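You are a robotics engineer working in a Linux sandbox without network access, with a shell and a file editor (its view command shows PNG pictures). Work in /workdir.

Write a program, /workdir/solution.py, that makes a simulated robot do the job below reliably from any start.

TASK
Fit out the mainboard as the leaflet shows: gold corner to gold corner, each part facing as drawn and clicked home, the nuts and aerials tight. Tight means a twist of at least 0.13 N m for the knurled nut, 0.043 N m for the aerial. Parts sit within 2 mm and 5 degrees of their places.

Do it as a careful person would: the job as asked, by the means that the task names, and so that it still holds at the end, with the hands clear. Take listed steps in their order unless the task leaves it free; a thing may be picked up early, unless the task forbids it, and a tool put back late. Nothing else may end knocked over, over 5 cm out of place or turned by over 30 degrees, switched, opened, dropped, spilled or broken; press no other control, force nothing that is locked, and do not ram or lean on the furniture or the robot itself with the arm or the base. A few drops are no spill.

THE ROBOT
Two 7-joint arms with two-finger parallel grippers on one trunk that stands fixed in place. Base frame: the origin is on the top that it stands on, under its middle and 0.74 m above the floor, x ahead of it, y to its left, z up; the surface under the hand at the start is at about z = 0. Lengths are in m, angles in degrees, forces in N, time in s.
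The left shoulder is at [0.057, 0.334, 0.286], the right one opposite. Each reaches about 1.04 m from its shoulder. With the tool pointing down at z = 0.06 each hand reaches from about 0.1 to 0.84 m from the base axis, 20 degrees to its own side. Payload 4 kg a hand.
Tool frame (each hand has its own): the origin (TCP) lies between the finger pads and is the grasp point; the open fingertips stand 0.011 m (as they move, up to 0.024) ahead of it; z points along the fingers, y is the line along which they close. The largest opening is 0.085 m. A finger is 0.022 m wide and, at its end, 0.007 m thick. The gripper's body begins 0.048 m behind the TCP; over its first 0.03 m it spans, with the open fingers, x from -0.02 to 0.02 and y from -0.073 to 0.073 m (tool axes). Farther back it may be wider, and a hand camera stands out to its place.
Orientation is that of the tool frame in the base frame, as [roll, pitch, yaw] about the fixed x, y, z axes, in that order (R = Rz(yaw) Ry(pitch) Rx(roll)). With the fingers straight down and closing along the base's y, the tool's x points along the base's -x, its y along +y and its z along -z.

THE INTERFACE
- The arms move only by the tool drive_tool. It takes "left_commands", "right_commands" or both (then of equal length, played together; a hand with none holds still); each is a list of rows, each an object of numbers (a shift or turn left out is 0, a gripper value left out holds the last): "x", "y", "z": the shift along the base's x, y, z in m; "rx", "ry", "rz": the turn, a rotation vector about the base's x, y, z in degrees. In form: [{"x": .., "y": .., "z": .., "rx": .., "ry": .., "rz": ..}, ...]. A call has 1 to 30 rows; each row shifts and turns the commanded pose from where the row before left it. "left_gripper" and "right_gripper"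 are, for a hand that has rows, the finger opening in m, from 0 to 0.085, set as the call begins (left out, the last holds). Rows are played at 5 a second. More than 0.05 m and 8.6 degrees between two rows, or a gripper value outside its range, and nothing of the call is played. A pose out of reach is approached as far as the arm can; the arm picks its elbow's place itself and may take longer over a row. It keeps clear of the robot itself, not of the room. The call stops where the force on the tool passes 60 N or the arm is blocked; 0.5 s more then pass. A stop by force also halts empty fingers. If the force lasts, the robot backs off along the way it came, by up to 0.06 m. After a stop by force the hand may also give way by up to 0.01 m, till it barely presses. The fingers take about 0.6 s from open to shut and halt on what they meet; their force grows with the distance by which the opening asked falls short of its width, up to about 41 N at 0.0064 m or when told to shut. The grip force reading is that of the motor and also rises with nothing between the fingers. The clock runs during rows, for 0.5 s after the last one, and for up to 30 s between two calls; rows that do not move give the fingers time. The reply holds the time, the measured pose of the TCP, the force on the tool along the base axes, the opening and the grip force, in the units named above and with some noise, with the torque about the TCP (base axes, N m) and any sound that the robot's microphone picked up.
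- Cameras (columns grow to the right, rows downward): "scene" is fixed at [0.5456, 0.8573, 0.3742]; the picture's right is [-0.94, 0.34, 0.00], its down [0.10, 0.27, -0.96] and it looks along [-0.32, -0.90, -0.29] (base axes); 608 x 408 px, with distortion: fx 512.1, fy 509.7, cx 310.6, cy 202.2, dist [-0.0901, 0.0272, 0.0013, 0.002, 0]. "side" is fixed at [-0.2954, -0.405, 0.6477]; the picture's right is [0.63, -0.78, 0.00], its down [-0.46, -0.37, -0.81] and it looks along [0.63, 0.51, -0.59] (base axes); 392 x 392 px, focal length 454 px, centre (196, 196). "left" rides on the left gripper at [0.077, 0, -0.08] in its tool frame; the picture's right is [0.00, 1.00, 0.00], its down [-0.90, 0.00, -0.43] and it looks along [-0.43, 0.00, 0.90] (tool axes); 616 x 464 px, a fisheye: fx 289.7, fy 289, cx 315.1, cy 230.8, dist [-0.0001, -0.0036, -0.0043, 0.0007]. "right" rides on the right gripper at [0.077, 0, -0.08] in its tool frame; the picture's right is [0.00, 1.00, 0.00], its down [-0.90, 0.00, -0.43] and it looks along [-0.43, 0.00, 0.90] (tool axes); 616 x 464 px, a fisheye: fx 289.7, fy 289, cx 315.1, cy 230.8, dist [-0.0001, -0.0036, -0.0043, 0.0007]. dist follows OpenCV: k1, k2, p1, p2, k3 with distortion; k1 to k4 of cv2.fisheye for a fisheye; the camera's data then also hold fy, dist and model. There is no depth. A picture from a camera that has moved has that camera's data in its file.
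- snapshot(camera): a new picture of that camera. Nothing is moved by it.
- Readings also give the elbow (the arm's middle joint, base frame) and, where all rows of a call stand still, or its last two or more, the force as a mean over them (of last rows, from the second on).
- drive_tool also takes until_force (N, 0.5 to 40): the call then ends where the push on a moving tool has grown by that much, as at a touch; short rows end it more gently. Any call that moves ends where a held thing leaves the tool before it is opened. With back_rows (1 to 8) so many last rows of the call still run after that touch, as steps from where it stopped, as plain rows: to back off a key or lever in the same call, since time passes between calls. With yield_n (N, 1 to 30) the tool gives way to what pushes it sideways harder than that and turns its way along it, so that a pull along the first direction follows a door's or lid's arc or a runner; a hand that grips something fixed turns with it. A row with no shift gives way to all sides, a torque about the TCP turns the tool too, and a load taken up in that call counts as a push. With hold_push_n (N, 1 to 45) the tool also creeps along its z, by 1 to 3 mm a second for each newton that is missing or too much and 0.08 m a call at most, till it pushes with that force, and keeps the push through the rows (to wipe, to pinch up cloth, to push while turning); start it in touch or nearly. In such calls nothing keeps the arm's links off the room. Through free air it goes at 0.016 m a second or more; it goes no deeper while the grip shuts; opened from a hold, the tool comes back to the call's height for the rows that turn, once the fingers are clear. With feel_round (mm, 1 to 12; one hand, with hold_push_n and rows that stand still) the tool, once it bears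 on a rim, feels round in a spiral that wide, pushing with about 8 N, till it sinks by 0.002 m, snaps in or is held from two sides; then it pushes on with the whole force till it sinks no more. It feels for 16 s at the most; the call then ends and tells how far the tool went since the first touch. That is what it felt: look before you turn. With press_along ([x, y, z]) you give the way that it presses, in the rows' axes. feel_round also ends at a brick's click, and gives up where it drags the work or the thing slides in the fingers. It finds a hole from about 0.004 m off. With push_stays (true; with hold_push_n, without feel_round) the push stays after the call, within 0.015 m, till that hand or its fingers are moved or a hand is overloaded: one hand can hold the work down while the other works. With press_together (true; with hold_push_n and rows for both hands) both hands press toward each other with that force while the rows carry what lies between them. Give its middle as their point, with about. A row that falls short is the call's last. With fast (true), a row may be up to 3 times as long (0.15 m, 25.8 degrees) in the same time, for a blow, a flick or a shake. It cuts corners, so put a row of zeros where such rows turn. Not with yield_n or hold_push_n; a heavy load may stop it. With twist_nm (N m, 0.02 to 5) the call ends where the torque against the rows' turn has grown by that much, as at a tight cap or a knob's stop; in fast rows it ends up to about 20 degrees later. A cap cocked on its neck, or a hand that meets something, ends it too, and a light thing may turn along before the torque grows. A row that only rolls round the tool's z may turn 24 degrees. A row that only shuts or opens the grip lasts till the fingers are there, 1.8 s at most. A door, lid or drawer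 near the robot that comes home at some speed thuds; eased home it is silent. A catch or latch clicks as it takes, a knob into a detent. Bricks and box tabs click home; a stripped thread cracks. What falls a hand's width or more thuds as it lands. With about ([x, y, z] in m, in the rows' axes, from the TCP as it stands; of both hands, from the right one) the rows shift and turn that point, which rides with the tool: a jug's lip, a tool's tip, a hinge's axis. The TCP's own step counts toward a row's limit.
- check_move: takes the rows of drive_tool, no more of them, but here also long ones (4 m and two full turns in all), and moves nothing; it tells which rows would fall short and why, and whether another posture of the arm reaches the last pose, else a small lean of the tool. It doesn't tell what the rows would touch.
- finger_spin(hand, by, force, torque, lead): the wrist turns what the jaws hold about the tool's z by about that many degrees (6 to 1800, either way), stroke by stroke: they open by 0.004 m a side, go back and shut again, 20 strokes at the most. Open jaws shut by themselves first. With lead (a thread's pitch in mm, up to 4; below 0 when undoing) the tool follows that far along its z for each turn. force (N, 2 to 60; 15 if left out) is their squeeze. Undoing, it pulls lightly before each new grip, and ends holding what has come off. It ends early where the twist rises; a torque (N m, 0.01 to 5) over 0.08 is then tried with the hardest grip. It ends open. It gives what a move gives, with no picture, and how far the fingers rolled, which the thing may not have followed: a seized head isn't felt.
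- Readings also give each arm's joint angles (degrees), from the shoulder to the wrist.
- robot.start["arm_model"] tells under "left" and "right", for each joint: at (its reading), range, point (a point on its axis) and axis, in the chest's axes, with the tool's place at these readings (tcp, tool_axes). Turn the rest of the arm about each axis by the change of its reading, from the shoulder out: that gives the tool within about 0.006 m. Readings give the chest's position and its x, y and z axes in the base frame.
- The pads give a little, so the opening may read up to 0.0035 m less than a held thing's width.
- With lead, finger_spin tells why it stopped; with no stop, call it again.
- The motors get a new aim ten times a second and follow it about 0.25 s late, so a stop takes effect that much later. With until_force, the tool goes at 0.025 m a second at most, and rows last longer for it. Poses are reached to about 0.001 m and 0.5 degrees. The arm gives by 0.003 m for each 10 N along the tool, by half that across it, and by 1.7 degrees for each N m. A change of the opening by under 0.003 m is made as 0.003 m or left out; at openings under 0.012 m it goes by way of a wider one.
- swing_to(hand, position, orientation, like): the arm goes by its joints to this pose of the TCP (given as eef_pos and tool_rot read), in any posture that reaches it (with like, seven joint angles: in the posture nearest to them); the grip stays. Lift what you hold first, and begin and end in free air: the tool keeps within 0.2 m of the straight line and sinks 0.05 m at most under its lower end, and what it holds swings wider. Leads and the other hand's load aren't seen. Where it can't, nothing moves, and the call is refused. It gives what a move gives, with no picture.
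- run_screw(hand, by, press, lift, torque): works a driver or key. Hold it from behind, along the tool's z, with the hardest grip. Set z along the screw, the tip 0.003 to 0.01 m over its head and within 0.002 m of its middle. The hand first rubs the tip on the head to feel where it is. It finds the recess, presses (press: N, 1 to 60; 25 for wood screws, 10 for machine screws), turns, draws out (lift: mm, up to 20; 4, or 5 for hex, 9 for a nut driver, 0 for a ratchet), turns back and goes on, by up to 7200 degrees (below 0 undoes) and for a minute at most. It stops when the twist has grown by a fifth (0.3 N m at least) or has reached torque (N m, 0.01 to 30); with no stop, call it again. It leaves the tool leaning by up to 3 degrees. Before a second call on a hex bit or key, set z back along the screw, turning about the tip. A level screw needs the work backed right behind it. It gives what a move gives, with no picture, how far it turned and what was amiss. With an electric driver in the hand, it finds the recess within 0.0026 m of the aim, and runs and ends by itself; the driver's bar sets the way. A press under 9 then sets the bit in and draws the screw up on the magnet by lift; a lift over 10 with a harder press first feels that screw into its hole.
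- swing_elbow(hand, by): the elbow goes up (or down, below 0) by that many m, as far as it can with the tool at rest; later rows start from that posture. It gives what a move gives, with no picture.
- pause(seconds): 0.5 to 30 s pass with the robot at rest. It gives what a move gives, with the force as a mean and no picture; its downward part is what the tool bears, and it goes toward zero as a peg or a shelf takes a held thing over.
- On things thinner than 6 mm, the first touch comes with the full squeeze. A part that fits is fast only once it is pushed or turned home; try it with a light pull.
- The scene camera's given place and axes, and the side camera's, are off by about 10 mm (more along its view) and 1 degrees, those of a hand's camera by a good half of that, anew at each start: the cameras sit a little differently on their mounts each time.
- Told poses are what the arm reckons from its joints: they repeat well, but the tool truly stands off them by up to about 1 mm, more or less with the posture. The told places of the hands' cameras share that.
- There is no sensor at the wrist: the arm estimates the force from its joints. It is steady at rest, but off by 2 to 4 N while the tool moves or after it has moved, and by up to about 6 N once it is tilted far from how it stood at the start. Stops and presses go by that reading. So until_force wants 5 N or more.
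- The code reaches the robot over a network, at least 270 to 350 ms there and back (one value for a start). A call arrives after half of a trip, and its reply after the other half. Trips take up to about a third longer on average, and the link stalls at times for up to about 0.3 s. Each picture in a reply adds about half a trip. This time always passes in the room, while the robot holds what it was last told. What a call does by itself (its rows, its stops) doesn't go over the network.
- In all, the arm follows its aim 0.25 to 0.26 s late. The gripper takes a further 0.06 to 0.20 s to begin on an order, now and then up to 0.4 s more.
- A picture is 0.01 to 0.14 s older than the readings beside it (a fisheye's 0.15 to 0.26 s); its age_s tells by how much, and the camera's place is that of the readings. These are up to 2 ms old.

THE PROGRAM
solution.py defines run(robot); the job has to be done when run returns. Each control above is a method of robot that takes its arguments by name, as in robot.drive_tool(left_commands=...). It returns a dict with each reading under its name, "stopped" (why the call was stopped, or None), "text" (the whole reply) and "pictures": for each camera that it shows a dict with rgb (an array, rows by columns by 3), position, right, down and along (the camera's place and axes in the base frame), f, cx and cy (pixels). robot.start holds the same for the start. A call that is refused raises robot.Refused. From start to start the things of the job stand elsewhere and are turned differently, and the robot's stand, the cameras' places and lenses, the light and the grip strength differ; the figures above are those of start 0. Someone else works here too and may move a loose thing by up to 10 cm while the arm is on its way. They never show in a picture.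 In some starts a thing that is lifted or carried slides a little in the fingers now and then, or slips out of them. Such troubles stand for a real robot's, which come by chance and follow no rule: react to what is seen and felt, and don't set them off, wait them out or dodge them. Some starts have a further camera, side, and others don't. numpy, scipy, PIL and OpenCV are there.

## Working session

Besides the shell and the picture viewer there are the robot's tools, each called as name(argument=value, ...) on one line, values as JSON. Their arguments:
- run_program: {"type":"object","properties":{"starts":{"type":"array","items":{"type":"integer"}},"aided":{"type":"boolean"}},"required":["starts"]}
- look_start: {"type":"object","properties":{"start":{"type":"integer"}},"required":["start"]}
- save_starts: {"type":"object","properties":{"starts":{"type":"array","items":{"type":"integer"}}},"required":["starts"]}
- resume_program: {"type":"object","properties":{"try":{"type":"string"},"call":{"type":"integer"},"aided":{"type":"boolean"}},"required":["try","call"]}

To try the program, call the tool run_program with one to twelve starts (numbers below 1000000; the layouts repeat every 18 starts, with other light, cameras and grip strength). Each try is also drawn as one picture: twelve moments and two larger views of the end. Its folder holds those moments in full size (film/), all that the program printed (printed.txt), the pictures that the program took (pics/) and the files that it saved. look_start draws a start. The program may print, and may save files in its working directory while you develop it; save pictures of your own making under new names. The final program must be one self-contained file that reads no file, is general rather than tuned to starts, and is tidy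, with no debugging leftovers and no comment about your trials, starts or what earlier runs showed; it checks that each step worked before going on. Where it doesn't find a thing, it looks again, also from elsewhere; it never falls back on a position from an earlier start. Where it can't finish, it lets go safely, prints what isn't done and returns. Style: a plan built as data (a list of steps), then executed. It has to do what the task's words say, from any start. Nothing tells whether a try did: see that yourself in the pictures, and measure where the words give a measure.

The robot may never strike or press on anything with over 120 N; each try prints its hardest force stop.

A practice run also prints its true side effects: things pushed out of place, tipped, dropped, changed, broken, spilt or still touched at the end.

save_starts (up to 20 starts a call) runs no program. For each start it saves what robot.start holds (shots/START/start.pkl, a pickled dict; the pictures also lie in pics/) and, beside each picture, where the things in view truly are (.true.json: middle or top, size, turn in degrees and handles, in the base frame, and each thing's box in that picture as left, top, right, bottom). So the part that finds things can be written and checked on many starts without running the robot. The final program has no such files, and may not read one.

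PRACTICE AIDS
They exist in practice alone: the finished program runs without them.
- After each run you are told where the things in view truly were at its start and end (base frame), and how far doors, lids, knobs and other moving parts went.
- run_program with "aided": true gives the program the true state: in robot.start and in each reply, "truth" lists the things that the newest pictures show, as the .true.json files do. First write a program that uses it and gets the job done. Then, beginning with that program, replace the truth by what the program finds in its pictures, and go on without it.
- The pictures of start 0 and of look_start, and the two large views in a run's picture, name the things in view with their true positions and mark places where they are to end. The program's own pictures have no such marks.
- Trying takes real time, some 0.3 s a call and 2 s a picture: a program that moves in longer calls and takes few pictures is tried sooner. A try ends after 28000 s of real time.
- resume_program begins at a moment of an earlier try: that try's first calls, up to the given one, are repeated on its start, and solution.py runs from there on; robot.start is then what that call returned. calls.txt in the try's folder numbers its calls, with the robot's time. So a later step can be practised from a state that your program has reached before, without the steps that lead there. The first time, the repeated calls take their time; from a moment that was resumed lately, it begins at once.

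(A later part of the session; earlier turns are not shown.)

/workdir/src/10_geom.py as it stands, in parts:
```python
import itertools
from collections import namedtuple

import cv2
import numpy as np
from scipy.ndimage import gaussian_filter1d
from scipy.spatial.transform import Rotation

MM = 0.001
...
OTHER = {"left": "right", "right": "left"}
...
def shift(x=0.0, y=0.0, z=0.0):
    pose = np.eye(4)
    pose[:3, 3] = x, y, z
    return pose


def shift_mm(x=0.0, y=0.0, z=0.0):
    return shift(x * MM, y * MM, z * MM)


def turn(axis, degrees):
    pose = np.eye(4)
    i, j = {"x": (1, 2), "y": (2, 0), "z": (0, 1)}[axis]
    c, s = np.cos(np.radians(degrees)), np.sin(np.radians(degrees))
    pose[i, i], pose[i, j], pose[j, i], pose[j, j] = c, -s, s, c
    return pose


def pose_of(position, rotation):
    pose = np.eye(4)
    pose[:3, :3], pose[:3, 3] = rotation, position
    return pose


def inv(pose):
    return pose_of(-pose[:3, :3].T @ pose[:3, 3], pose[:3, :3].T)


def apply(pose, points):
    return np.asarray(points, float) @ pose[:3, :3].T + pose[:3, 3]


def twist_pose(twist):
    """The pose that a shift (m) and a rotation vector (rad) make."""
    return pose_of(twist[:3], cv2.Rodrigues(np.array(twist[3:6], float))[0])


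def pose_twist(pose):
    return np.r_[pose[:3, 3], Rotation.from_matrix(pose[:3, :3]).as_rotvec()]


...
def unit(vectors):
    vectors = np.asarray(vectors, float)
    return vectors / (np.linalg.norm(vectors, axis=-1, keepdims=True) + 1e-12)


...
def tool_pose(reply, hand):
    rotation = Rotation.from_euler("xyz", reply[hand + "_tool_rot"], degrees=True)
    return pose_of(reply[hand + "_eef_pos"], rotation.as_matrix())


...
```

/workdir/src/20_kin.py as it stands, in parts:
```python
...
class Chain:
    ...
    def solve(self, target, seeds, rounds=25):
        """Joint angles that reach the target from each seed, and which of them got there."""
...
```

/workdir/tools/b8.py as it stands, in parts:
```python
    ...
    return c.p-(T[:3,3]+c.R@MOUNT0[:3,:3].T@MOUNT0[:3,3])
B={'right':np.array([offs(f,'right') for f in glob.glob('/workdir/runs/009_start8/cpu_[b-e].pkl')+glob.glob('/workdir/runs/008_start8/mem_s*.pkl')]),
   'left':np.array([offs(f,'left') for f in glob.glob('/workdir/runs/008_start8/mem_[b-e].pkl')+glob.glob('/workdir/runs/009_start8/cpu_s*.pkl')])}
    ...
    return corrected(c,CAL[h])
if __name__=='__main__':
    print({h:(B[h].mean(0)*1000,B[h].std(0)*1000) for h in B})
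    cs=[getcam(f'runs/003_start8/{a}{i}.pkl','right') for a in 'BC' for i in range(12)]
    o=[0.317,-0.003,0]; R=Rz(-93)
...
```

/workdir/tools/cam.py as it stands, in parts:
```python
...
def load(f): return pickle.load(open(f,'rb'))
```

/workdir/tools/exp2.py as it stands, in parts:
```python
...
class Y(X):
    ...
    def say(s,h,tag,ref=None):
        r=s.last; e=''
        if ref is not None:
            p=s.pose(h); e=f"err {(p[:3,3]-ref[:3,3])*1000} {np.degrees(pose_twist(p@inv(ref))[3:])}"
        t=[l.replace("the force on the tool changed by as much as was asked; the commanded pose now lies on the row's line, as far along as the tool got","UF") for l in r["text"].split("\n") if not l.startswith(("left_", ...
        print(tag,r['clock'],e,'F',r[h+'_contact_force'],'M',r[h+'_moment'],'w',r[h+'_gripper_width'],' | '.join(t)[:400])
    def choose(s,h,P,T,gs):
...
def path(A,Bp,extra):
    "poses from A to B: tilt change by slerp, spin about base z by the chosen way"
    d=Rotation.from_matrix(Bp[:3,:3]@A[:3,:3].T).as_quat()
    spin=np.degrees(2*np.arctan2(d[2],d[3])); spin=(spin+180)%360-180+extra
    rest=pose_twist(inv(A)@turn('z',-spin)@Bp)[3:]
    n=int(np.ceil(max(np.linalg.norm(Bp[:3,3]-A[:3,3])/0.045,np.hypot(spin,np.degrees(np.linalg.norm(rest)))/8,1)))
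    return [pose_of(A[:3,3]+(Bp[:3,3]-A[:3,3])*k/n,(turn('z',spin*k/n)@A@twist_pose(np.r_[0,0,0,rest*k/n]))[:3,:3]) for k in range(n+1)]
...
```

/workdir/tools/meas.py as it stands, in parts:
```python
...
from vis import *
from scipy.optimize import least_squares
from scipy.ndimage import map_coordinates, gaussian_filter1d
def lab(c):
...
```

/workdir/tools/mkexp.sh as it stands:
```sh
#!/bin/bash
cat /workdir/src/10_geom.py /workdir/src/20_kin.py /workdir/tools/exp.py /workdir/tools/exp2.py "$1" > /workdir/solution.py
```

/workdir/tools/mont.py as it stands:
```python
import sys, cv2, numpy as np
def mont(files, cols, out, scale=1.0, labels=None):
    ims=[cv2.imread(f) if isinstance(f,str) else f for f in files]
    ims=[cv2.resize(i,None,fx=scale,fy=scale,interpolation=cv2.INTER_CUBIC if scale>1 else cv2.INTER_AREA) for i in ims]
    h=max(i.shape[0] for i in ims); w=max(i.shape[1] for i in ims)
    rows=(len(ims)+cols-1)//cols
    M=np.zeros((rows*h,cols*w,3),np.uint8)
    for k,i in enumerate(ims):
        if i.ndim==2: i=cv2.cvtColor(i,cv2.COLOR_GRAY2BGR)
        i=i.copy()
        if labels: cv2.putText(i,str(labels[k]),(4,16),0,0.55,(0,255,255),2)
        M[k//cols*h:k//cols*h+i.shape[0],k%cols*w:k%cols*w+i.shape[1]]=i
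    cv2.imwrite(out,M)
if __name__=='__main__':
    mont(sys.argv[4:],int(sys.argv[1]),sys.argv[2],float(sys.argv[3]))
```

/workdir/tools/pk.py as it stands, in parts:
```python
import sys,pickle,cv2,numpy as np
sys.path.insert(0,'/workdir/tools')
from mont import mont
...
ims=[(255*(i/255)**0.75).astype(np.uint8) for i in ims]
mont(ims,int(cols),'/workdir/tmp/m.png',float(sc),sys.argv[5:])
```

```bash
cd /workdir; cat > src/30_shape.py <<'E'


# ---------------------------------------------------------------- shapes made of convex prisms

# A colour is a band of chroma (red over green, green over blue; logarithms, with the table's wood at
# zero) between two ends, the band's width, and a range of lightness (logarithm, the wood again at zero).
COLOURS = {
    "wood": (-0.01, -0.02, 0.10, 0.12, 0.045, -1.2, 0.5),
    "grey": (-0.13, -0.24, -0.07, -0.14, 0.06, -1.3, -0.2),
    "black": (-0.13, -0.24, -0.03, -0.08, 0.08, -3.0, -0.9),
    "white": (-0.12, -0.22, -0.05, -0.10, 0.05, -0.3, 1.0),
    "metal": (-0.14, -0.24, -0.05, -0.09, 0.06, -1.3, 1.0),
    "green": (-0.45, -0.10, -1.20, 0.10, 0.13, -2.0, 0.1),
    "blue": (-0.40, -0.55, -0.85, -0.85, 0.13, -2.0, 0.1),
    "red": (0.45, -0.20, 1.20, -0.10, 0.14, -2.0, 0.1),
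    "orange": (0.30, 0.35, 0.85, 0.70, 0.13, -1.5, 0.4),
    "gold": (0.00, 0.40, 0.25, 1.20, 0.11, -1.3, 0.5),
}
COLOUR_TABLE = np.array(list(COLOURS.values()), np.float32)
WOOD = list(COLOURS).index("wood")

Prism = namedtuple("Prism", "outline low high colour axis sharp")
Edges = namedtuple("Edges", "points tangents first second colours")
Skin = namedtuple("Skin", "points normals colours")
Body = namedtuple("Body", "shape pose")


def prism(outline, extent, colour, axis=2, sharp=True):
    """A convex outline (mm, in the two axes that follow the given one) drawn out along an axis."""
    outline = np.array(outline, float)
    (ax, ay), (bx, by) = outline[1] - outline[0], outline[2] - outline[1]
    outline = outline if ax * by > ay * bx else outline[::-1]
    return Prism(outline * MM, min(extent) * MM, max(extent) * MM, list(COLOURS).index(colour), axis, sharp)


def box(x, y, z, colour, sharp=True):
    return prism([(x[0], y[0]), (x[1], y[0]), (x[1], y[1]), (x[0], y[1])], z, colour, sharp=sharp)


def span(middle, size):
    return middle - size / 2, middle + size / 2


def rod(middle, radius, extent, colour, axis=2, sharp=True):
    angles = np.arange(16) * np.pi / 8
    return prism(middle + 1.006 * radius * np.c_[np.cos(angles), np.sin(angles)], extent, colour, axis, sharp)


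def walls(x, y, z, thickness, colour):
    return [box((x[0], x[0] + thickness), y, z, colour), box((x[1] - thickness, x[1]), y, z, colour),
            box(x, (y[0], y[0] + thickness), z, colour), box(x, (y[1] - thickness, y[1]), z, colour)]


def spaced(start, end, spacing):
    """Evenly spaced points between two ends, half a step away from each."""
    count = max(1, int(round(np.linalg.norm(np.subtract(end, start)) / spacing)))
    return start + np.multiply.outer((np.arange(count) + 0.5) / count, np.subtract(end, start))


def select(samples, rows):
    return type(samples)(*(column[rows] for column in samples))


def prism_samples(solid, spacing):
    """The corners, bounding planes, edge samples and skin samples of one prism."""
    outline, up = solid.outline, np.array([0.0, 0.0, 1.0])
    along = unit(np.roll(outline, -1, 0) - outline)
    sides = np.c_[along[:, 1], -along[:, 0], np.zeros(len(outline))]
    below, above = (np.c_[outline, np.full(len(outline), z)] for z in (solid.low, solid.high))
    normals = np.r_[sides, [-up, up]]
    offsets = np.r_[(sides * below).sum(1), -solid.low, solid.high]
    edges, skin = [], []
    for k, side in enumerate(sides):
        after = (k + 1) % len(sides)
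        lines = [(below[k], below[after], -up), (above[k], above[after], up), (below[k], above[k], sides[k - 1])]
        for start, end, other in lines:
            if solid.sharp and np.linalg.norm(end - start) > 1.05 * MM:
                edges += [(point, unit(end - start), side, other) for point in spaced(start, end, spacing)]
        for foot in spaced(below[k], below[after], spacing):
            skin += [(point, side) for point in spaced(foot, foot + up * (solid.high - solid.low), spacing)]
    for xy in itertools.product(*(spaced(low, high, spacing) for low, high in zip(outline.min(0), outline.max(0)))):
        if (sides[:, :2] @ xy < offsets[:-2]).all():
            skin += [((*xy, solid.low), -up), ((*xy, solid.high), up)]
    order = np.roll([0, 1, 2], solid.axis + 1)
    return (np.r_[below, above][:, order], np.c_[normals[:, order], offsets],
            np.array(edges).reshape(-1, 4, 3)[..., order], np.array(skin)[..., order])


class Shape:
    """A rigid thing's geometry: planes for sight lines and clearances, samples to match with pictures."""

    def __init__(self, solids, spacing):
        corners, planes, edges, skin = zip(*(prism_samples(solid, spacing * MM) for solid in solids))
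        colours = np.array([solid.colour for solid in solids])
        self.corners, self.planes = np.concatenate(corners), np.concatenate(planes)
        self.firsts = np.cumsum([0] + [len(group) for group in planes[:-1]])
        self.middle = (self.corners.min(0) + self.corners.max(0)) / 2
        self.size = np.ptp(self.corners, axis=0)
        owners = np.repeat(np.arange(len(solids)), [len(group) for group in edges])
        self.edges = Edges(*np.concatenate(edges).transpose(1, 0, 2), colours[owners])
        depths = self.depths(self.edges.points)
        depths[np.arange(len(owners)), owners] = 1
        seam = (depths < 1e-5) & (colours == colours[owners][:, None])
        self.edges = select(self.edges, ~seam.any(1) & (depths.min(1) > -1e-5))
        self.skin = Skin(*np.concatenate(skin).transpose(1, 0, 2), np.repeat(colours, [len(group) for group in skin]))
        self.skin = select(self.skin, self.depths(self.skin.points + 0.1 * MM * self.skin.normals).min(1) > 0)
        self.cloud = np.r_[self.corners, self.edges.points, self.skin.points]

    def depths(self, points):
        """How far each point lies outside each prism (negative inside)."""
        return np.maximum.reduceat(points @ self.planes[:, :3].T - self.planes[:, 3], self.firsts, axis=-1)

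    def hides(self, eye, points):
        """Whether the sight line from the eye to each point passes through the shape."""
        near = (self.planes[:, :3] @ eye - self.planes[:, 3] + 0.04 * MM).astype(np.float32)
        far = (points @ self.planes[:, :3].T - self.planes[:, 3] + 0.04 * MM).astype(np.float32)
        crossing = near / (near - far + np.float32(1e-12))
        enter = np.where(near > 0, np.where(far < 0, crossing, 2), 0)
        leave = np.where((near <= 0) & (far > 0), crossing, 1)
        return (np.maximum.reduceat(enter, self.firsts, axis=1) < np.minimum.reduceat(leave, self.firsts, axis=1)).any(1)


def middle_of(body):
    return apply(body.pose, body.shape.middle)


def finger_reach(opening):
    """How far the fingertips stand ahead of the TCP at an opening (both in mm)."""
    return np.sqrt(57.5 ** 2 - (opening / 2 - 5.7) ** 2) - 33.5


@lru_cache(maxsize=None)
def gripper_shape(opening, with_camera=True):
    """The gripper in its tool frame, at an opening in whole mm."""
    gap, tip = opening / 2, finger_reach(opening)
    solids = [box((-38, 38), (-45, 45), (-200, -64), "black")]
    for side in (-1, 1):
        back = [(gap, tip - 6), (gap + 13, tip - 6), (gap + 15, tip - 36), (gap, tip - 36)]
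        link = [(gap + 1, tip - 36), (gap + 16, tip - 35), (gap + 33, tip - 47), (gap + 33, tip - 58), (gap + 1, tip - 50)]
        crank = [(gap + 1, tip - 44), (gap + 33, tip - 50), (max(64, gap + 33), -58), (64, -80), (6, -80), (5, -62)]
        solids += [box((-11, 11), (side * gap, side * (gap + 7)), (tip - 37.5, tip), "black")]
        solids += [prism(cv2.convexHull(np.float32(outline) * np.float32([side, 1]))[:, 0], span(0, width), "black", 0)
                   for outline, width in ((back, 15), (link, 27), (crank, 39))]
    if with_camera:
        solids.append(box((38, 98), (-21, 21), (-112, -64), "black"))
    return Shape(solids, 6)


def gripper(pose, opening, with_camera=True):
    return Body(gripper_shape(int(round(opening / MM)), with_camera), pose)
E
cat > src/40_things.py <<'E'


# ---------------------------------------------------------------- the things of the job (mm)
# The board's origin is under the middle of its stand. A part's origin is under its middle, and its
# axes are the board's once it is fitted.

BOARD = Shape([
    box(span(0, 270), span(0, 190), (0, 6.5), "grey"),
    box((-125, 78), span(0, 170), (16, 17.6), "green"),
    *walls(span(-62, 48.7), span(16, 48.7), (17.6, 24.5), 3.8, "white"),
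    box(span(-62, 42), span(16, 42), (17.6, 21.8), "white", sharp=False),
    box(span(-62, 35.3), span(16, 35.3), (21.8, 22), "gold"),
    *[rod((-62, y), 3, (17.6, 42), "metal", sharp=False) for y in (-42, 74)],
    *[box(span(x, 8.3), (-56.5, 80.3), (17.6, 25), "black") for x in (0, 25)],
    *[box(span(x, 7.4), (80.3, 84.7), (17.6, 29.6), "white") for x in (0, 25)],
    *walls(span(63, 16.7), span(35, 57.8), (17.6, 30), 2.8, "white"),
    box(span(63, 12), span(35, 53), (17.6, 20), "white", sharp=False),
    box(span(63, 20), span(-32.5, 25), (17.6, 22.6), "metal"),
    box(span(-60.4, 92), span(-73, 9.8), (17.6, 27), "blue"),
    box(span(-114, 22), span(22.2, 104), (17.6, 33.6), "metal"),
    *[rod((-114, y), 3, (33.6, 42), "gold") for y in (-12, 62)],
    box(span(110, 30), span(-55, 30), (6.5, 19.6), "grey"),
    box(span(110, 15), span(-55, 9.3), (19.6, 27.7), "metal"),
    box(span(110, 13), span(40, 77), (6.5, 26), "black"),
], 5)

PROCESSOR = Shape([
    box(span(0, 40), span(0, 40), (0, 1.6), "green"),
    box(span(0, 35), span(0, 35), (1.6, 6), "white"),
    prism([(-17, -17), (-5, -17), (-17, -5)], (6, 6.1), "gold", sharp=False),
], 2.5)

HEAT_SINK = Shape([
    box(span(0, 35), span(0, 35), (0, 2), "orange", sharp=False),
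    box(span(0, 18), span(0, 134), (2, 5), "metal"),
    box(span(0, 54), span(0, 54), (2, 32), "metal"),
], 4)

NUT = Shape([rod((0, 0), 6.5, (0, 17), "metal"), rod((0, 0), 10, (17, 28), "metal")], 2.5)

FAN = Shape([box(span(0, 50), span(0, 50), (0, 14), "black"), rod((0, 0), 8, (14, 14.6), "orange")], 3.5)

MEMORY = Shape([
    box(span(0, 1.6), span(0, 128), (0, 6), "gold"),
    box(span(0, 7.2), (-65.5, 50.5), (6, 34), "red"),
    box(span(0, 7.2), (50.5, 65.5), (6, 34), "white"),
], 3.5)

POWER_MODULE = Shape([
    box(span(0, 10), span(0, 51), (0, 12), "white"),
    box(span(0, 8), span(0, 51), (12, 38), "gold"),
    *[box((-5, -4), span(y, 11), (19, 31), "grey") for y in (-16, 0, 16)],
], 3)

CARD = Shape([
    box(span(-7, 84), span(6.45, 1.6), (0, 9), "gold"),
    box((-67, 68), span(6.45, 1.6), (9, 64), "blue"),
    box(span(0, 105), (-7.25, 5.65), (13, 61), "blue"),
    box((-68, -67), (-7.25, 8.5), (9, 68), "metal"),
    rod((37, 0), 19, (-7.5, -7.25), "black", axis=1),
], 4.5)

STICK = Shape([box(span(0, 12), span(0, 4.6), (0, 7), "metal"), box(span(0, 17), span(0, 8), (7, 42), "orange")], 2.5)

DRIVE = Shape([
    box(span(0, 7), span(0, 70), (0, 100), "grey"),
    box((-3.6, -3.5), span(0, 58), (30, 90), "green"),
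], 4.5)

AERIAL = Shape([rod((0, 0), 6, (0, 10), "gold"), rod((0, 0), 6, (10, 70), "black")], 3.5)
E
cat > src/50_see.py <<'E'


# ---------------------------------------------------------------- pictures

NOMINAL_MOUNT = pose_of([0.077, 0.0, -0.0795], Rotation.from_euler("xyz", [-25.5, 0, 90], degrees=True).as_matrix())


def likeness(tints, colours):
    """How well pixels (lightness and chroma) match colours, from 0 to 1."""
    a0, b0, a1, b1, width, dark, light = np.moveaxis(COLOUR_TABLE[colours], -1, 0)
    a, b, da, db = tints[..., 1] - a0, tints[..., 2] - b0, a1 - a0, b1 - b0
    along = np.clip((a * da + b * db) / (da * da + db * db), 0, 1)
    shade = np.maximum(np.maximum(dark - tints[..., 0], tints[..., 0] - light), 0) / 0.25
    return np.exp(-0.5 * (((a - along * da) ** 2 + (b - along * db) ** 2) / width ** 2 + shade ** 2))


def log_channels(rgb, blur, floor):
    logs = np.log(cv2.GaussianBlur(rgb.astype(np.float32), (0, 0), blur) + floor)
    return np.dstack([logs.mean(2), logs[..., 0] - logs[..., 1], logs[..., 1] - logs[..., 2]])


class Eye:
    """A hand's camera: its lens, how it sits on the gripper, and how it shows the table's wood."""

    def __init__(self, picture):
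        self.focal = np.array([picture["f"], picture["fy"]])
        self.centre = np.array([picture["cx"], picture["cy"]])
        self.bend = [float(k) for k in picture["dist"]]
        self.mount = NOMINAL_MOUNT
        self.casts = []

    def stretch(self, angle):
        square = angle * angle
        return 1 + square * (self.bend[0] + square * (self.bend[1] + square * (self.bend[2] + square * self.bend[3])))

    def pixels(self, points):
        radius = np.hypot(points[..., 0], points[..., 1]) + 1e-9
        angle = np.minimum(np.arctan2(radius, points[..., 2]), 1.5)
        return points[..., :2] * (angle * self.stretch(angle) / radius)[..., None] * self.focal + self.centre

    def rays(self, pixels):
        flat = (pixels - self.centre) / self.focal
        radius = angle = np.linalg.norm(flat, axis=-1) + 1e-9
        for _ in range(4):
            angle = radius / self.stretch(angle)
        return np.concatenate([flat * (np.sin(angle) / radius)[..., None], np.cos(angle)[..., None]], -1)

    def wood_in(self, channels):
        """The wood's lightness in this picture and its chroma in this camera."""
        samples = channels[20:380:4, 70:550:4].reshape(-1, 3)
        samples = samples[samples[:, 0] > np.percentile(samples[:, 0], 30)]
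        chroma = np.array([0.17, 0.31])
        for width in (0.08, 0.06, 0.04, 0.03, 0.03, 0.03):
            weights = np.exp(-0.5 * ((samples[:, 1:] - chroma) ** 2).sum(1) / width ** 2) + 1e-9
            chroma = weights @ samples[:, 1:] / weights.sum()
        self.casts.append([*chroma, weights.mean()])
        casts = np.array(self.casts)
        return np.r_[weights @ samples[:, 0] / weights.sum(), np.average(casts[:, :2], 0, casts[:, 2] ** 2)]


class View:
    """One picture, with the pose and opening of the hand that took it."""

    def __init__(self, eye, picture, tcp, opening):
        axes = Rotation.from_matrix(np.array([picture["right"], picture["down"], picture["along"]]).T).as_matrix()
        self.eye = eye
        self.tool = pose_of(tcp, axes @ NOMINAL_MOUNT[:3, :3].T)
        self.fingers = gripper(self.tool, opening, with_camera=False)
        self.tones = log_channels(picture["rgb"], 0.7, 22)
        channels = log_channels(picture["rgb"], 0.8, 5)
        self.tints = channels - eye.wood_in(channels).astype(np.float32)
        rows, columns = self.tints.shape[:2]
        grid = np.dstack(np.meshgrid(np.arange(columns), np.arange(rows)))
        self.lit = np.linalg.norm(grid - eye.centre, axis=2) < 1.02 * eye.focal[0]
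        self.lit[:5] = self.lit[-5:] = self.lit[:, :5] = self.lit[:, -5:] = False
        coarse = grid[4::8, 4::8]
        hidden = self.fingers.shape.hides(eye.mount[:3, 3], apply(eye.mount, eye.rays(coarse.reshape(-1, 2))))
        hidden = cv2.dilate(hidden.reshape(coarse.shape[:2]).astype(np.uint8), np.ones((3, 3), np.uint8))
        self.clear = self.lit & (cv2.resize(hidden, (columns, rows), interpolation=cv2.INTER_NEAREST) == 0)

    @property
    def camera(self):
        return self.tool @ self.eye.mount

    def pixels(self, points):
        return self.eye.pixels(apply(inv(self.camera), points))

    def index(self, pixels):
        rows, columns = self.lit.shape
        return (np.clip(pixels[..., 1] + 0.5, 0, rows - 1).astype(int),
                np.clip(pixels[..., 0] + 0.5, 0, columns - 1).astype(int))

    def shows(self, points, bodies):
        """Which points are in the picture with neither the fingers nor one of the bodies before them."""
        eye = self.camera[:3, 3]
        seen = self.lit[self.index(self.pixels(points))]
        ends = points + 0.6 * MM * unit(eye - points)
        for body in (self.fingers, *bodies):
            if seen.any():
                back = inv(body.pose)
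                seen[seen] = ~body.shape.hides(apply(back, eye), apply(back, ends[seen]))
        return seen


# ---------------------------------------------------------------- fitting a shape to pictures

Fit = namedtuple("Fit", "pose score outline colour spread")


def edge_candidates(view, body, others, reach):
    """For each edge sample in sight: where it is, how it moves in the picture, and the picture's edges nearby."""
    edges, turned = body.shape.edges, body.pose[:3, :3].T
    points = apply(body.pose, edges.points)
    sight = unit(view.camera[:3, 3] - points)
    first, second = edges.first @ turned, edges.second @ turned
    facing = np.c_[(first * sight).sum(1), (second * sight).sum(1)]
    contour = facing.min(1) <= 0
    rows = np.flatnonzero((facing.max(1) > 0) & (contour | ((first * second).sum(1) < 0.5)))
    rows = rows[view.shows(points[rows], [body, *others])]
    if not len(rows):
        return None
    points, contour = points[rows], contour[rows]
    pixels = view.pixels(points)
    motion = np.stack([view.pixels(points + step) - pixels for step in np.eye(3) * 1e-5], 2) / 1e-5
    along = np.einsum("nij,nj->ni", motion, edges.tangents[rows] @ turned)
    weights = np.linalg.norm(along, axis=1) / np.linalg.norm(motion, axis=(1, 2)) * np.where(contour, 1.4, 0.6)
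    along = unit(along)
    across = along[:, ::-1] * [1, -1]
    across *= np.sign(np.einsum("ni,nij,nj->n", across, motion, (first + second)[rows]) + 1e-9)[:, None]
    steps = np.arange(-reach - 2, reach + 2.1, 0.5)
    line = (pixels[:, None] + across[:, None] * steps[:, None]).astype(np.float32)
    profile = sum(cv2.remap(view.tones, line + np.float32(k * along[:, None]), None, cv2.INTER_LINEAR)
                  for k in (-1.5, 0, 1.5)) / 3
    slope = np.linalg.norm(gaussian_filter1d(profile, 1.2, axis=1, order=1) * 2, axis=2)
    before, here, after = slope[:, 3:-5], slope[:, 4:-4], slope[:, 5:-3]
    offsets = steps[4:-4] + np.clip(0.25 * (before - after) / np.minimum(before + after - 2 * here, -1e-9), -0.3, 0.3)
    match = likeness(view.tints[view.index(line)], edges.colours[rows][:, None])
    backing = 0.3 + 0.7 * match[:, :-8] * np.where(contour[:, None], 1 - 0.4 * match[:, 8:], 1)
    strength = ((here >= before) & (here > after)) * here ** 2 / (here ** 2 + 0.04 ** 2) * backing
    return points, np.einsum("ni,nij->nj", across, motion), offsets, strength, weights


def gather_edges(views, body, others, reach):
    found = [edge_candidates(view, body, others, reach) for view in views]
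    found = [group for group in found if group]
    return [np.concatenate(column) for column in zip(*found)] if found else None


def colour_agreement(views, body, others):
    """How much of the skin in sight shows its colour; small marks count for more than their area."""
    skin, hits, areas = body.shape.skin, np.zeros(len(COLOURS)), np.zeros(len(COLOURS))
    points, normals = apply(body.pose, skin.points), skin.normals @ body.pose[:3, :3].T
    for view in views:
        facing = (normals * unit(view.camera[:3, 3] - points)).sum(1)
        rows = np.flatnonzero(facing > 0.15)
        rows = rows[::1 + len(rows) // 900]
        rows = rows[view.shows(points[rows], [body, *others])]
        match = likeness(view.tints[view.index(view.pixels(points[rows]))], skin.colours[rows])
        hits += np.bincount(skin.colours[rows], facing[rows] * match, len(COLOURS))
        areas += np.bincount(skin.colours[rows], facing[rows], len(COLOURS))
    return (hits / np.sqrt(areas + 1e-9)).sum() / (np.sqrt(areas).sum() + 0.1)


def refine(body, views, slack, others=(), reaches=(5, 3), frame=None):
    """Move a body till its edges lie on the pictures' edges.

    slack is how far it may well be off: three shifts (mm) and three turns (degrees) in the axes of frame,
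    by default the base's axes at the body's middle."""
    frame = shift(*middle_of(body)) if frame is None else frame
    prior = np.diag(1 / np.r_[np.multiply(slack[:3], MM), np.radians(slack[3:])] ** 2)
    twist, pose = np.zeros(6), body.pose
    for reach in reaches:
        found = gather_edges(views, Body(body.shape, pose), others, reach)
        if found is None:
            return Fit(body.pose, 0.0, 0.0, 0.0, np.array(slack, float))
        points, gradients, offsets, strength, weights = found
        gradients = gradients @ frame[:3, :3]
        jacobian = np.c_[gradients, np.cross(apply(inv(frame), points) - twist[:3], gradients)]
        step = np.zeros(6)
        for width in np.geomspace(0.7 * reach, 0.7, 7):
            misses = offsets - (jacobian @ step)[:, None]
            votes = strength * np.exp(-0.5 * (misses / width) ** 2)
            votes *= (weights / (votes.sum(1) + 0.25))[:, None]
            information = (jacobian.T * votes.sum(1)) @ jacobian / 2 + prior
            step += np.linalg.solve(information, jacobian.T @ (votes * misses).sum(1) / 2 - prior @ (twist + step))
        twist += step
        pose = frame @ twist_pose(twist) @ inv(frame) @ body.pose
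    support = (strength * np.exp(-0.5 * (offsets - (jacobian @ step)[:, None]) ** 2 / 0.9 ** 2)).max(1)
    outline = weights @ support / (weights.sum() + 2)
    colour = colour_agreement(views, Body(body.shape, pose), others)
    spread = np.sqrt(np.diag(np.linalg.inv(information))) / np.repeat([MM, np.radians(1)], 3)
    return Fit(pose, np.sqrt(outline * colour), outline, colour, spread)
E
python3 - <<'E'
s=open('/workdir/src/10_geom.py').read()
s=s.replace("from collections import namedtuple\n","from collections import namedtuple\nfrom functools import lru_cache\n").replace("from scipy.spatial","from scipy.optimize import least_squares\nfrom scipy.spatial")
open('/workdir/src/10_geom.py','w').write(s)
E
cat > tools/lib.py <<'E'
import glob,pickle,sys,time
sys.path.insert(0,'/workdir/tools')
from mont import mont
for _f in sorted(glob.glob('/workdir/src/*.py')): exec(compile(open(_f).read(),_f,'exec'))
np.set_printoptions(precision=2,suppress=True,linewidth=190)
CAL8={'right':np.array([-2.8315,-4.7833,-2.6204,-4.4176,6.6179,2.6875])/1000,'left':np.array([5.2659,3.846,10.6876,-0.6184,8.8816,-4.9653])/1000}
OFF8={'right':np.array([1.448,-1.018,-.334])/1000,'left':np.array([.154,.53,.03])/1000}
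B8=shift(0.317,-0.003)@turn('z',-93.03)@shift_mm(-0.6,-0.15)
_eyes={}
def view8(f,h):
    d=pickle.load(open('/workdir/runs/'+f+'.pkl','rb')); pic=d['pic']; rd=d['rd']
    if h not in _eyes: _eyes[h]=Eye(pic); _eyes[h].mount=NOMINAL_MOUNT@twist_pose(CAL8[h])
    if h+'_eef_pos' in rd: p=rd[h+'_eef_pos']; w=rd[h+'_gripper_width']
    else: p=np.array(pic['position'])-OFF8[h]-np.array([pic['right'],pic['down'],pic['along']]).T@NOMINAL_MOUNT[:3,:3].T@NOMINAL_MOUNT[:3,3]; w=.085
    v=View(_eyes[h],pic,p,w); v.rgb=pic['rgb']; v.rd=rd; return v
def draw(v,bodies,others=(),size=None,at=None,zoom=2,gam=0.75,cols=((0,255,0),(255,0,255),(0,255,255),(255,255,0))):
    im=(255*(v.rgb[...,::-1]/255)**gam).astype(np.uint8); H,W=im.shape[:2]
    if size is None: x0,y0,w,h=0,0,W,H
    else:
        c=v.pixels(middle_of(bodies[0]) if at is None else np.array(at)); w,h=size if hasattr(size,'__len__') else (size,size)
        x0=int(np.clip(c[0]-w/2,0,W-w)); y0=int(np.clip(c[1]-h/2,0,H-h))
    im=cv2.resize(im[y0:y0+h,x0:x0+w],None,fx=zoom,fy=zoom,interpolation=cv2.INTER_CUBIC)
    for k,b in enumerate(bodies):
        keep=v.fingers
        if b is v.fingers: v.fingers=Body(b.shape,shift(9,9,9))
        e=edge_candidates(v,b,[o for o in [*bodies,*others] if o is not b],2); v.fingers=keep
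        if e is None: continue
        for p in (v.pixels(e[0])-[x0,y0]+.5)*zoom-.5: cv2.circle(im,(int(round(p[0]*8)),int(round(p[1]*8))),7,cols[k%len(cols)],-1,cv2.LINE_AA,3)
    return im
E
cat > tmp/t1.py <<'E'
exec(open('/workdir/tools/lib.py').read())
vs=[view8(f'003_start8/{a}{i}','right') for a in 'BC' for i in range(0,12,2)]
print(len(BOARD.edges.points),len(BOARD.skin.points),_eyes['right'].casts[:3])
for v in vs:
    t=time.time(); f=refine(Body(BOARD,B8@shift_mm(2,-2)),[v],(10,10,10,2,2,2),reaches=(6,3,2)); print(pose_twist(inv(B8)@f.pose)*np.repeat([1000,57.3],3),np.array(f[1:4]),f.spread,round(time.time()-t,2))
v=vs[7]; cv2.imwrite('tmp/m.png',draw(v,[Body(BOARD,B8),v.fingers]))
E
python3 tmp/t1.py
```

```text
1686 8285 [[np.float64(0.17561454670799273), np.float64(0.33951303413864015), np.float64(0.3686421446478241)], [np.float64(0.17675525245666307), np.float64(0.3423480772775337), np.float64(0.30322800602846844)], [np.float64(0.17257559349576015), np.float64(0.33268533279069973), np.float64(0.27346275366001704)]]
[ 0.11 -0.21  0.27 -0.07 -0.23 -0.1 ] [0.6  0.53 0.68] [0.15 0.13 0.29 0.2  0.27 0.07] 0.03
[ 0.02 -0.01 -0.05 -0.04 -0.04 -0.09] [0.63 0.56 0.72] [0.1  0.12 0.2  0.15 0.18 0.07] 0.03
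[ 0.06 -0.02  0.35 -0.01 -0.12 -0.08] [0.6  0.53 0.68] [0.13 0.11 0.19 0.14 0.2  0.06] 0.02
[-0.14  0.25  0.28 -0.07 -0.14  0.02] [0.56 0.48 0.64] [0.13 0.09 0.2  0.12 0.2  0.07] 0.02
[ 0.09  0.05 -0.05 -0.02 -0.19 -0.08] [0.6  0.53 0.67] [0.15 0.11 0.23 0.13 0.22 0.07] 0.02
[-0.08 -0.05  0.01  0.18  0.12 -0.03] [0.63 0.54 0.73] [0.1  0.11 0.19 0.13 0.16 0.06] 0.02
[ 0.06 -0.35 -0.03  0.23  0.03 -0.04] [0.56 0.49 0.64] [0.1  0.08 0.11 0.08 0.11 0.05] 0.02
[-0.01 -0.23  0.06 -0.05 -0.08 -0.13] [0.59 0.48 0.72] [0.1  0.09 0.14 0.09 0.14 0.05] 0.02
[ 0.29 -0.1   0.23 -0.13 -0.05  0.  ] [0.57 0.49 0.67] [0.12 0.07 0.12 0.08 0.14 0.05] 0.03
[-0.38 -0.19 -0.19 -0.05 -0.12 -0.06] [0.52 0.48 0.56] [0.12 0.13 0.14 0.09 0.14 0.07] 0.02
[ 0.02 -0.22  0.18  0.16 -0.1  -0.07] [0.54 0.49 0.6 ] [0.11 0.07 0.11 0.08 0.14 0.05] 0.02
[-0.25  0.23 -0.17  0.11  0.   -0.03] [0.58 0.48 0.7 ] [0.14 0.08 0.19 0.14 0.15 0.07] 0.02
```

View /workdir/tmp/m.png

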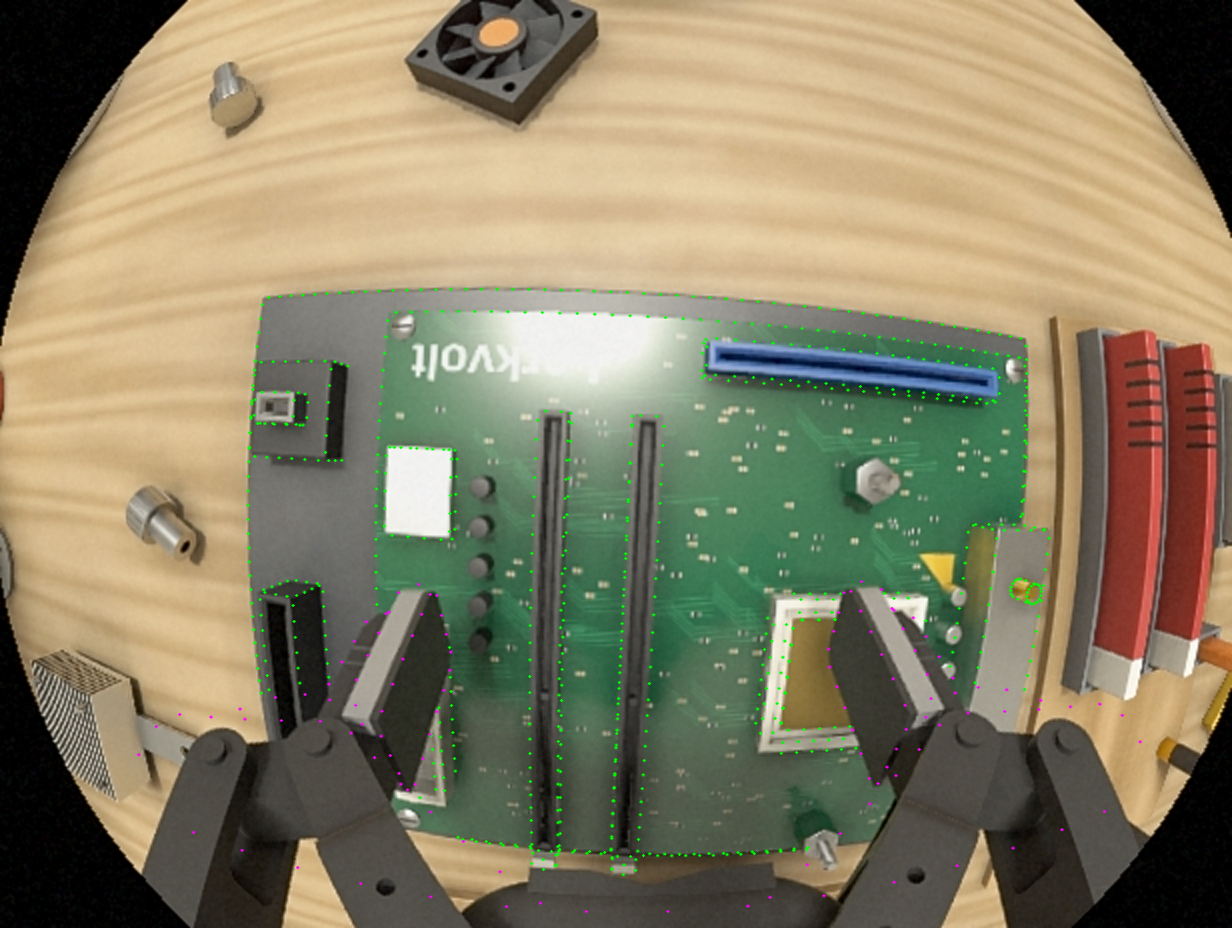

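```bash
cd /workdir; cat > tmp/t2.py <<'E'
exec(open('/workdir/tools/lib.py').read())
P={'mem':('008','left',MEMORY,shift(.293,.174,.006)@turn('z',-90)),'usb':('008','left',STICK,shift(.359,.258,.006)@turn('z',-90)),'aer':('008','left',AERIAL,shift(.443,.22,.006)),
'ssd':('008','left',DRIVE,shift(.273,.26,.006)@turn('z',-90)),'gpu':('008','left',CARD,shift(.462,.023,.006)@turn('z',-90)),'cpu':('009','right',PROCESSOR,shift(.468,-.081,.018)@turn('z',-90)),
'sink':('009','right',HEAT_SINK,shift(.391,-.252,0)@turn('z',-5)),'fan':('009','right',FAN,shift(.121,-.05,0)@turn('z',-122))}
def held(n):
    run,h,S,T=P[n]; d=view8(f'{run}_start8/{n}_d',h); g=inv(tool_pose(d.rd,h))@T; vs=[]
    for k in range(8):
        v=view8(f'{run}_start8/{n}_s{k}',OTHER[h]); M=inv(tool_pose(v.rd,h)); v.tool=M@v.tool; v.fingers=Body(v.fingers.shape,v.tool); vs.append(v)
    G=gripper(np.eye(4),d.rd[h+'_gripper_width'])
    f=refine(Body(S,g),vs,(3,3,3,2,2,2),[G],(6,3,2)); print(n,pose_twist(inv(g)@f.pose)*np.repeat([1000,57.3],3),np.array(f[1:4]))
    return vs,Body(S,f.pose),G
if __name__=='__main__':
    ims=[]
    for n,ks,sz in [a.split(':') for a in sys.argv[1:]]:
        vs,b,G=held(n); ims+=[draw(vs[int(k)],[b,G],size=(int(sz),int(sz)*3//4),zoom=440/int(sz)) for k in ks]
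    mont(ims,3,'tmp/m.png')
E
python3 tmp/t2.py mem:257:220 gpu:057:220 ssd:057:220
```

```text
mem [ 0.76 -0.03  0.13 -0.01 -0.5  -0.23] [0.4  0.43 0.38]
gpu [ 0.05  0.35  0.22 -0.27  0.04 -0.57] [0.5  0.45 0.55]
ssd [ 0.56 -0.1  -0.53  0.01 -0.24 -0.63] [0.35 0.33 0.37]
```

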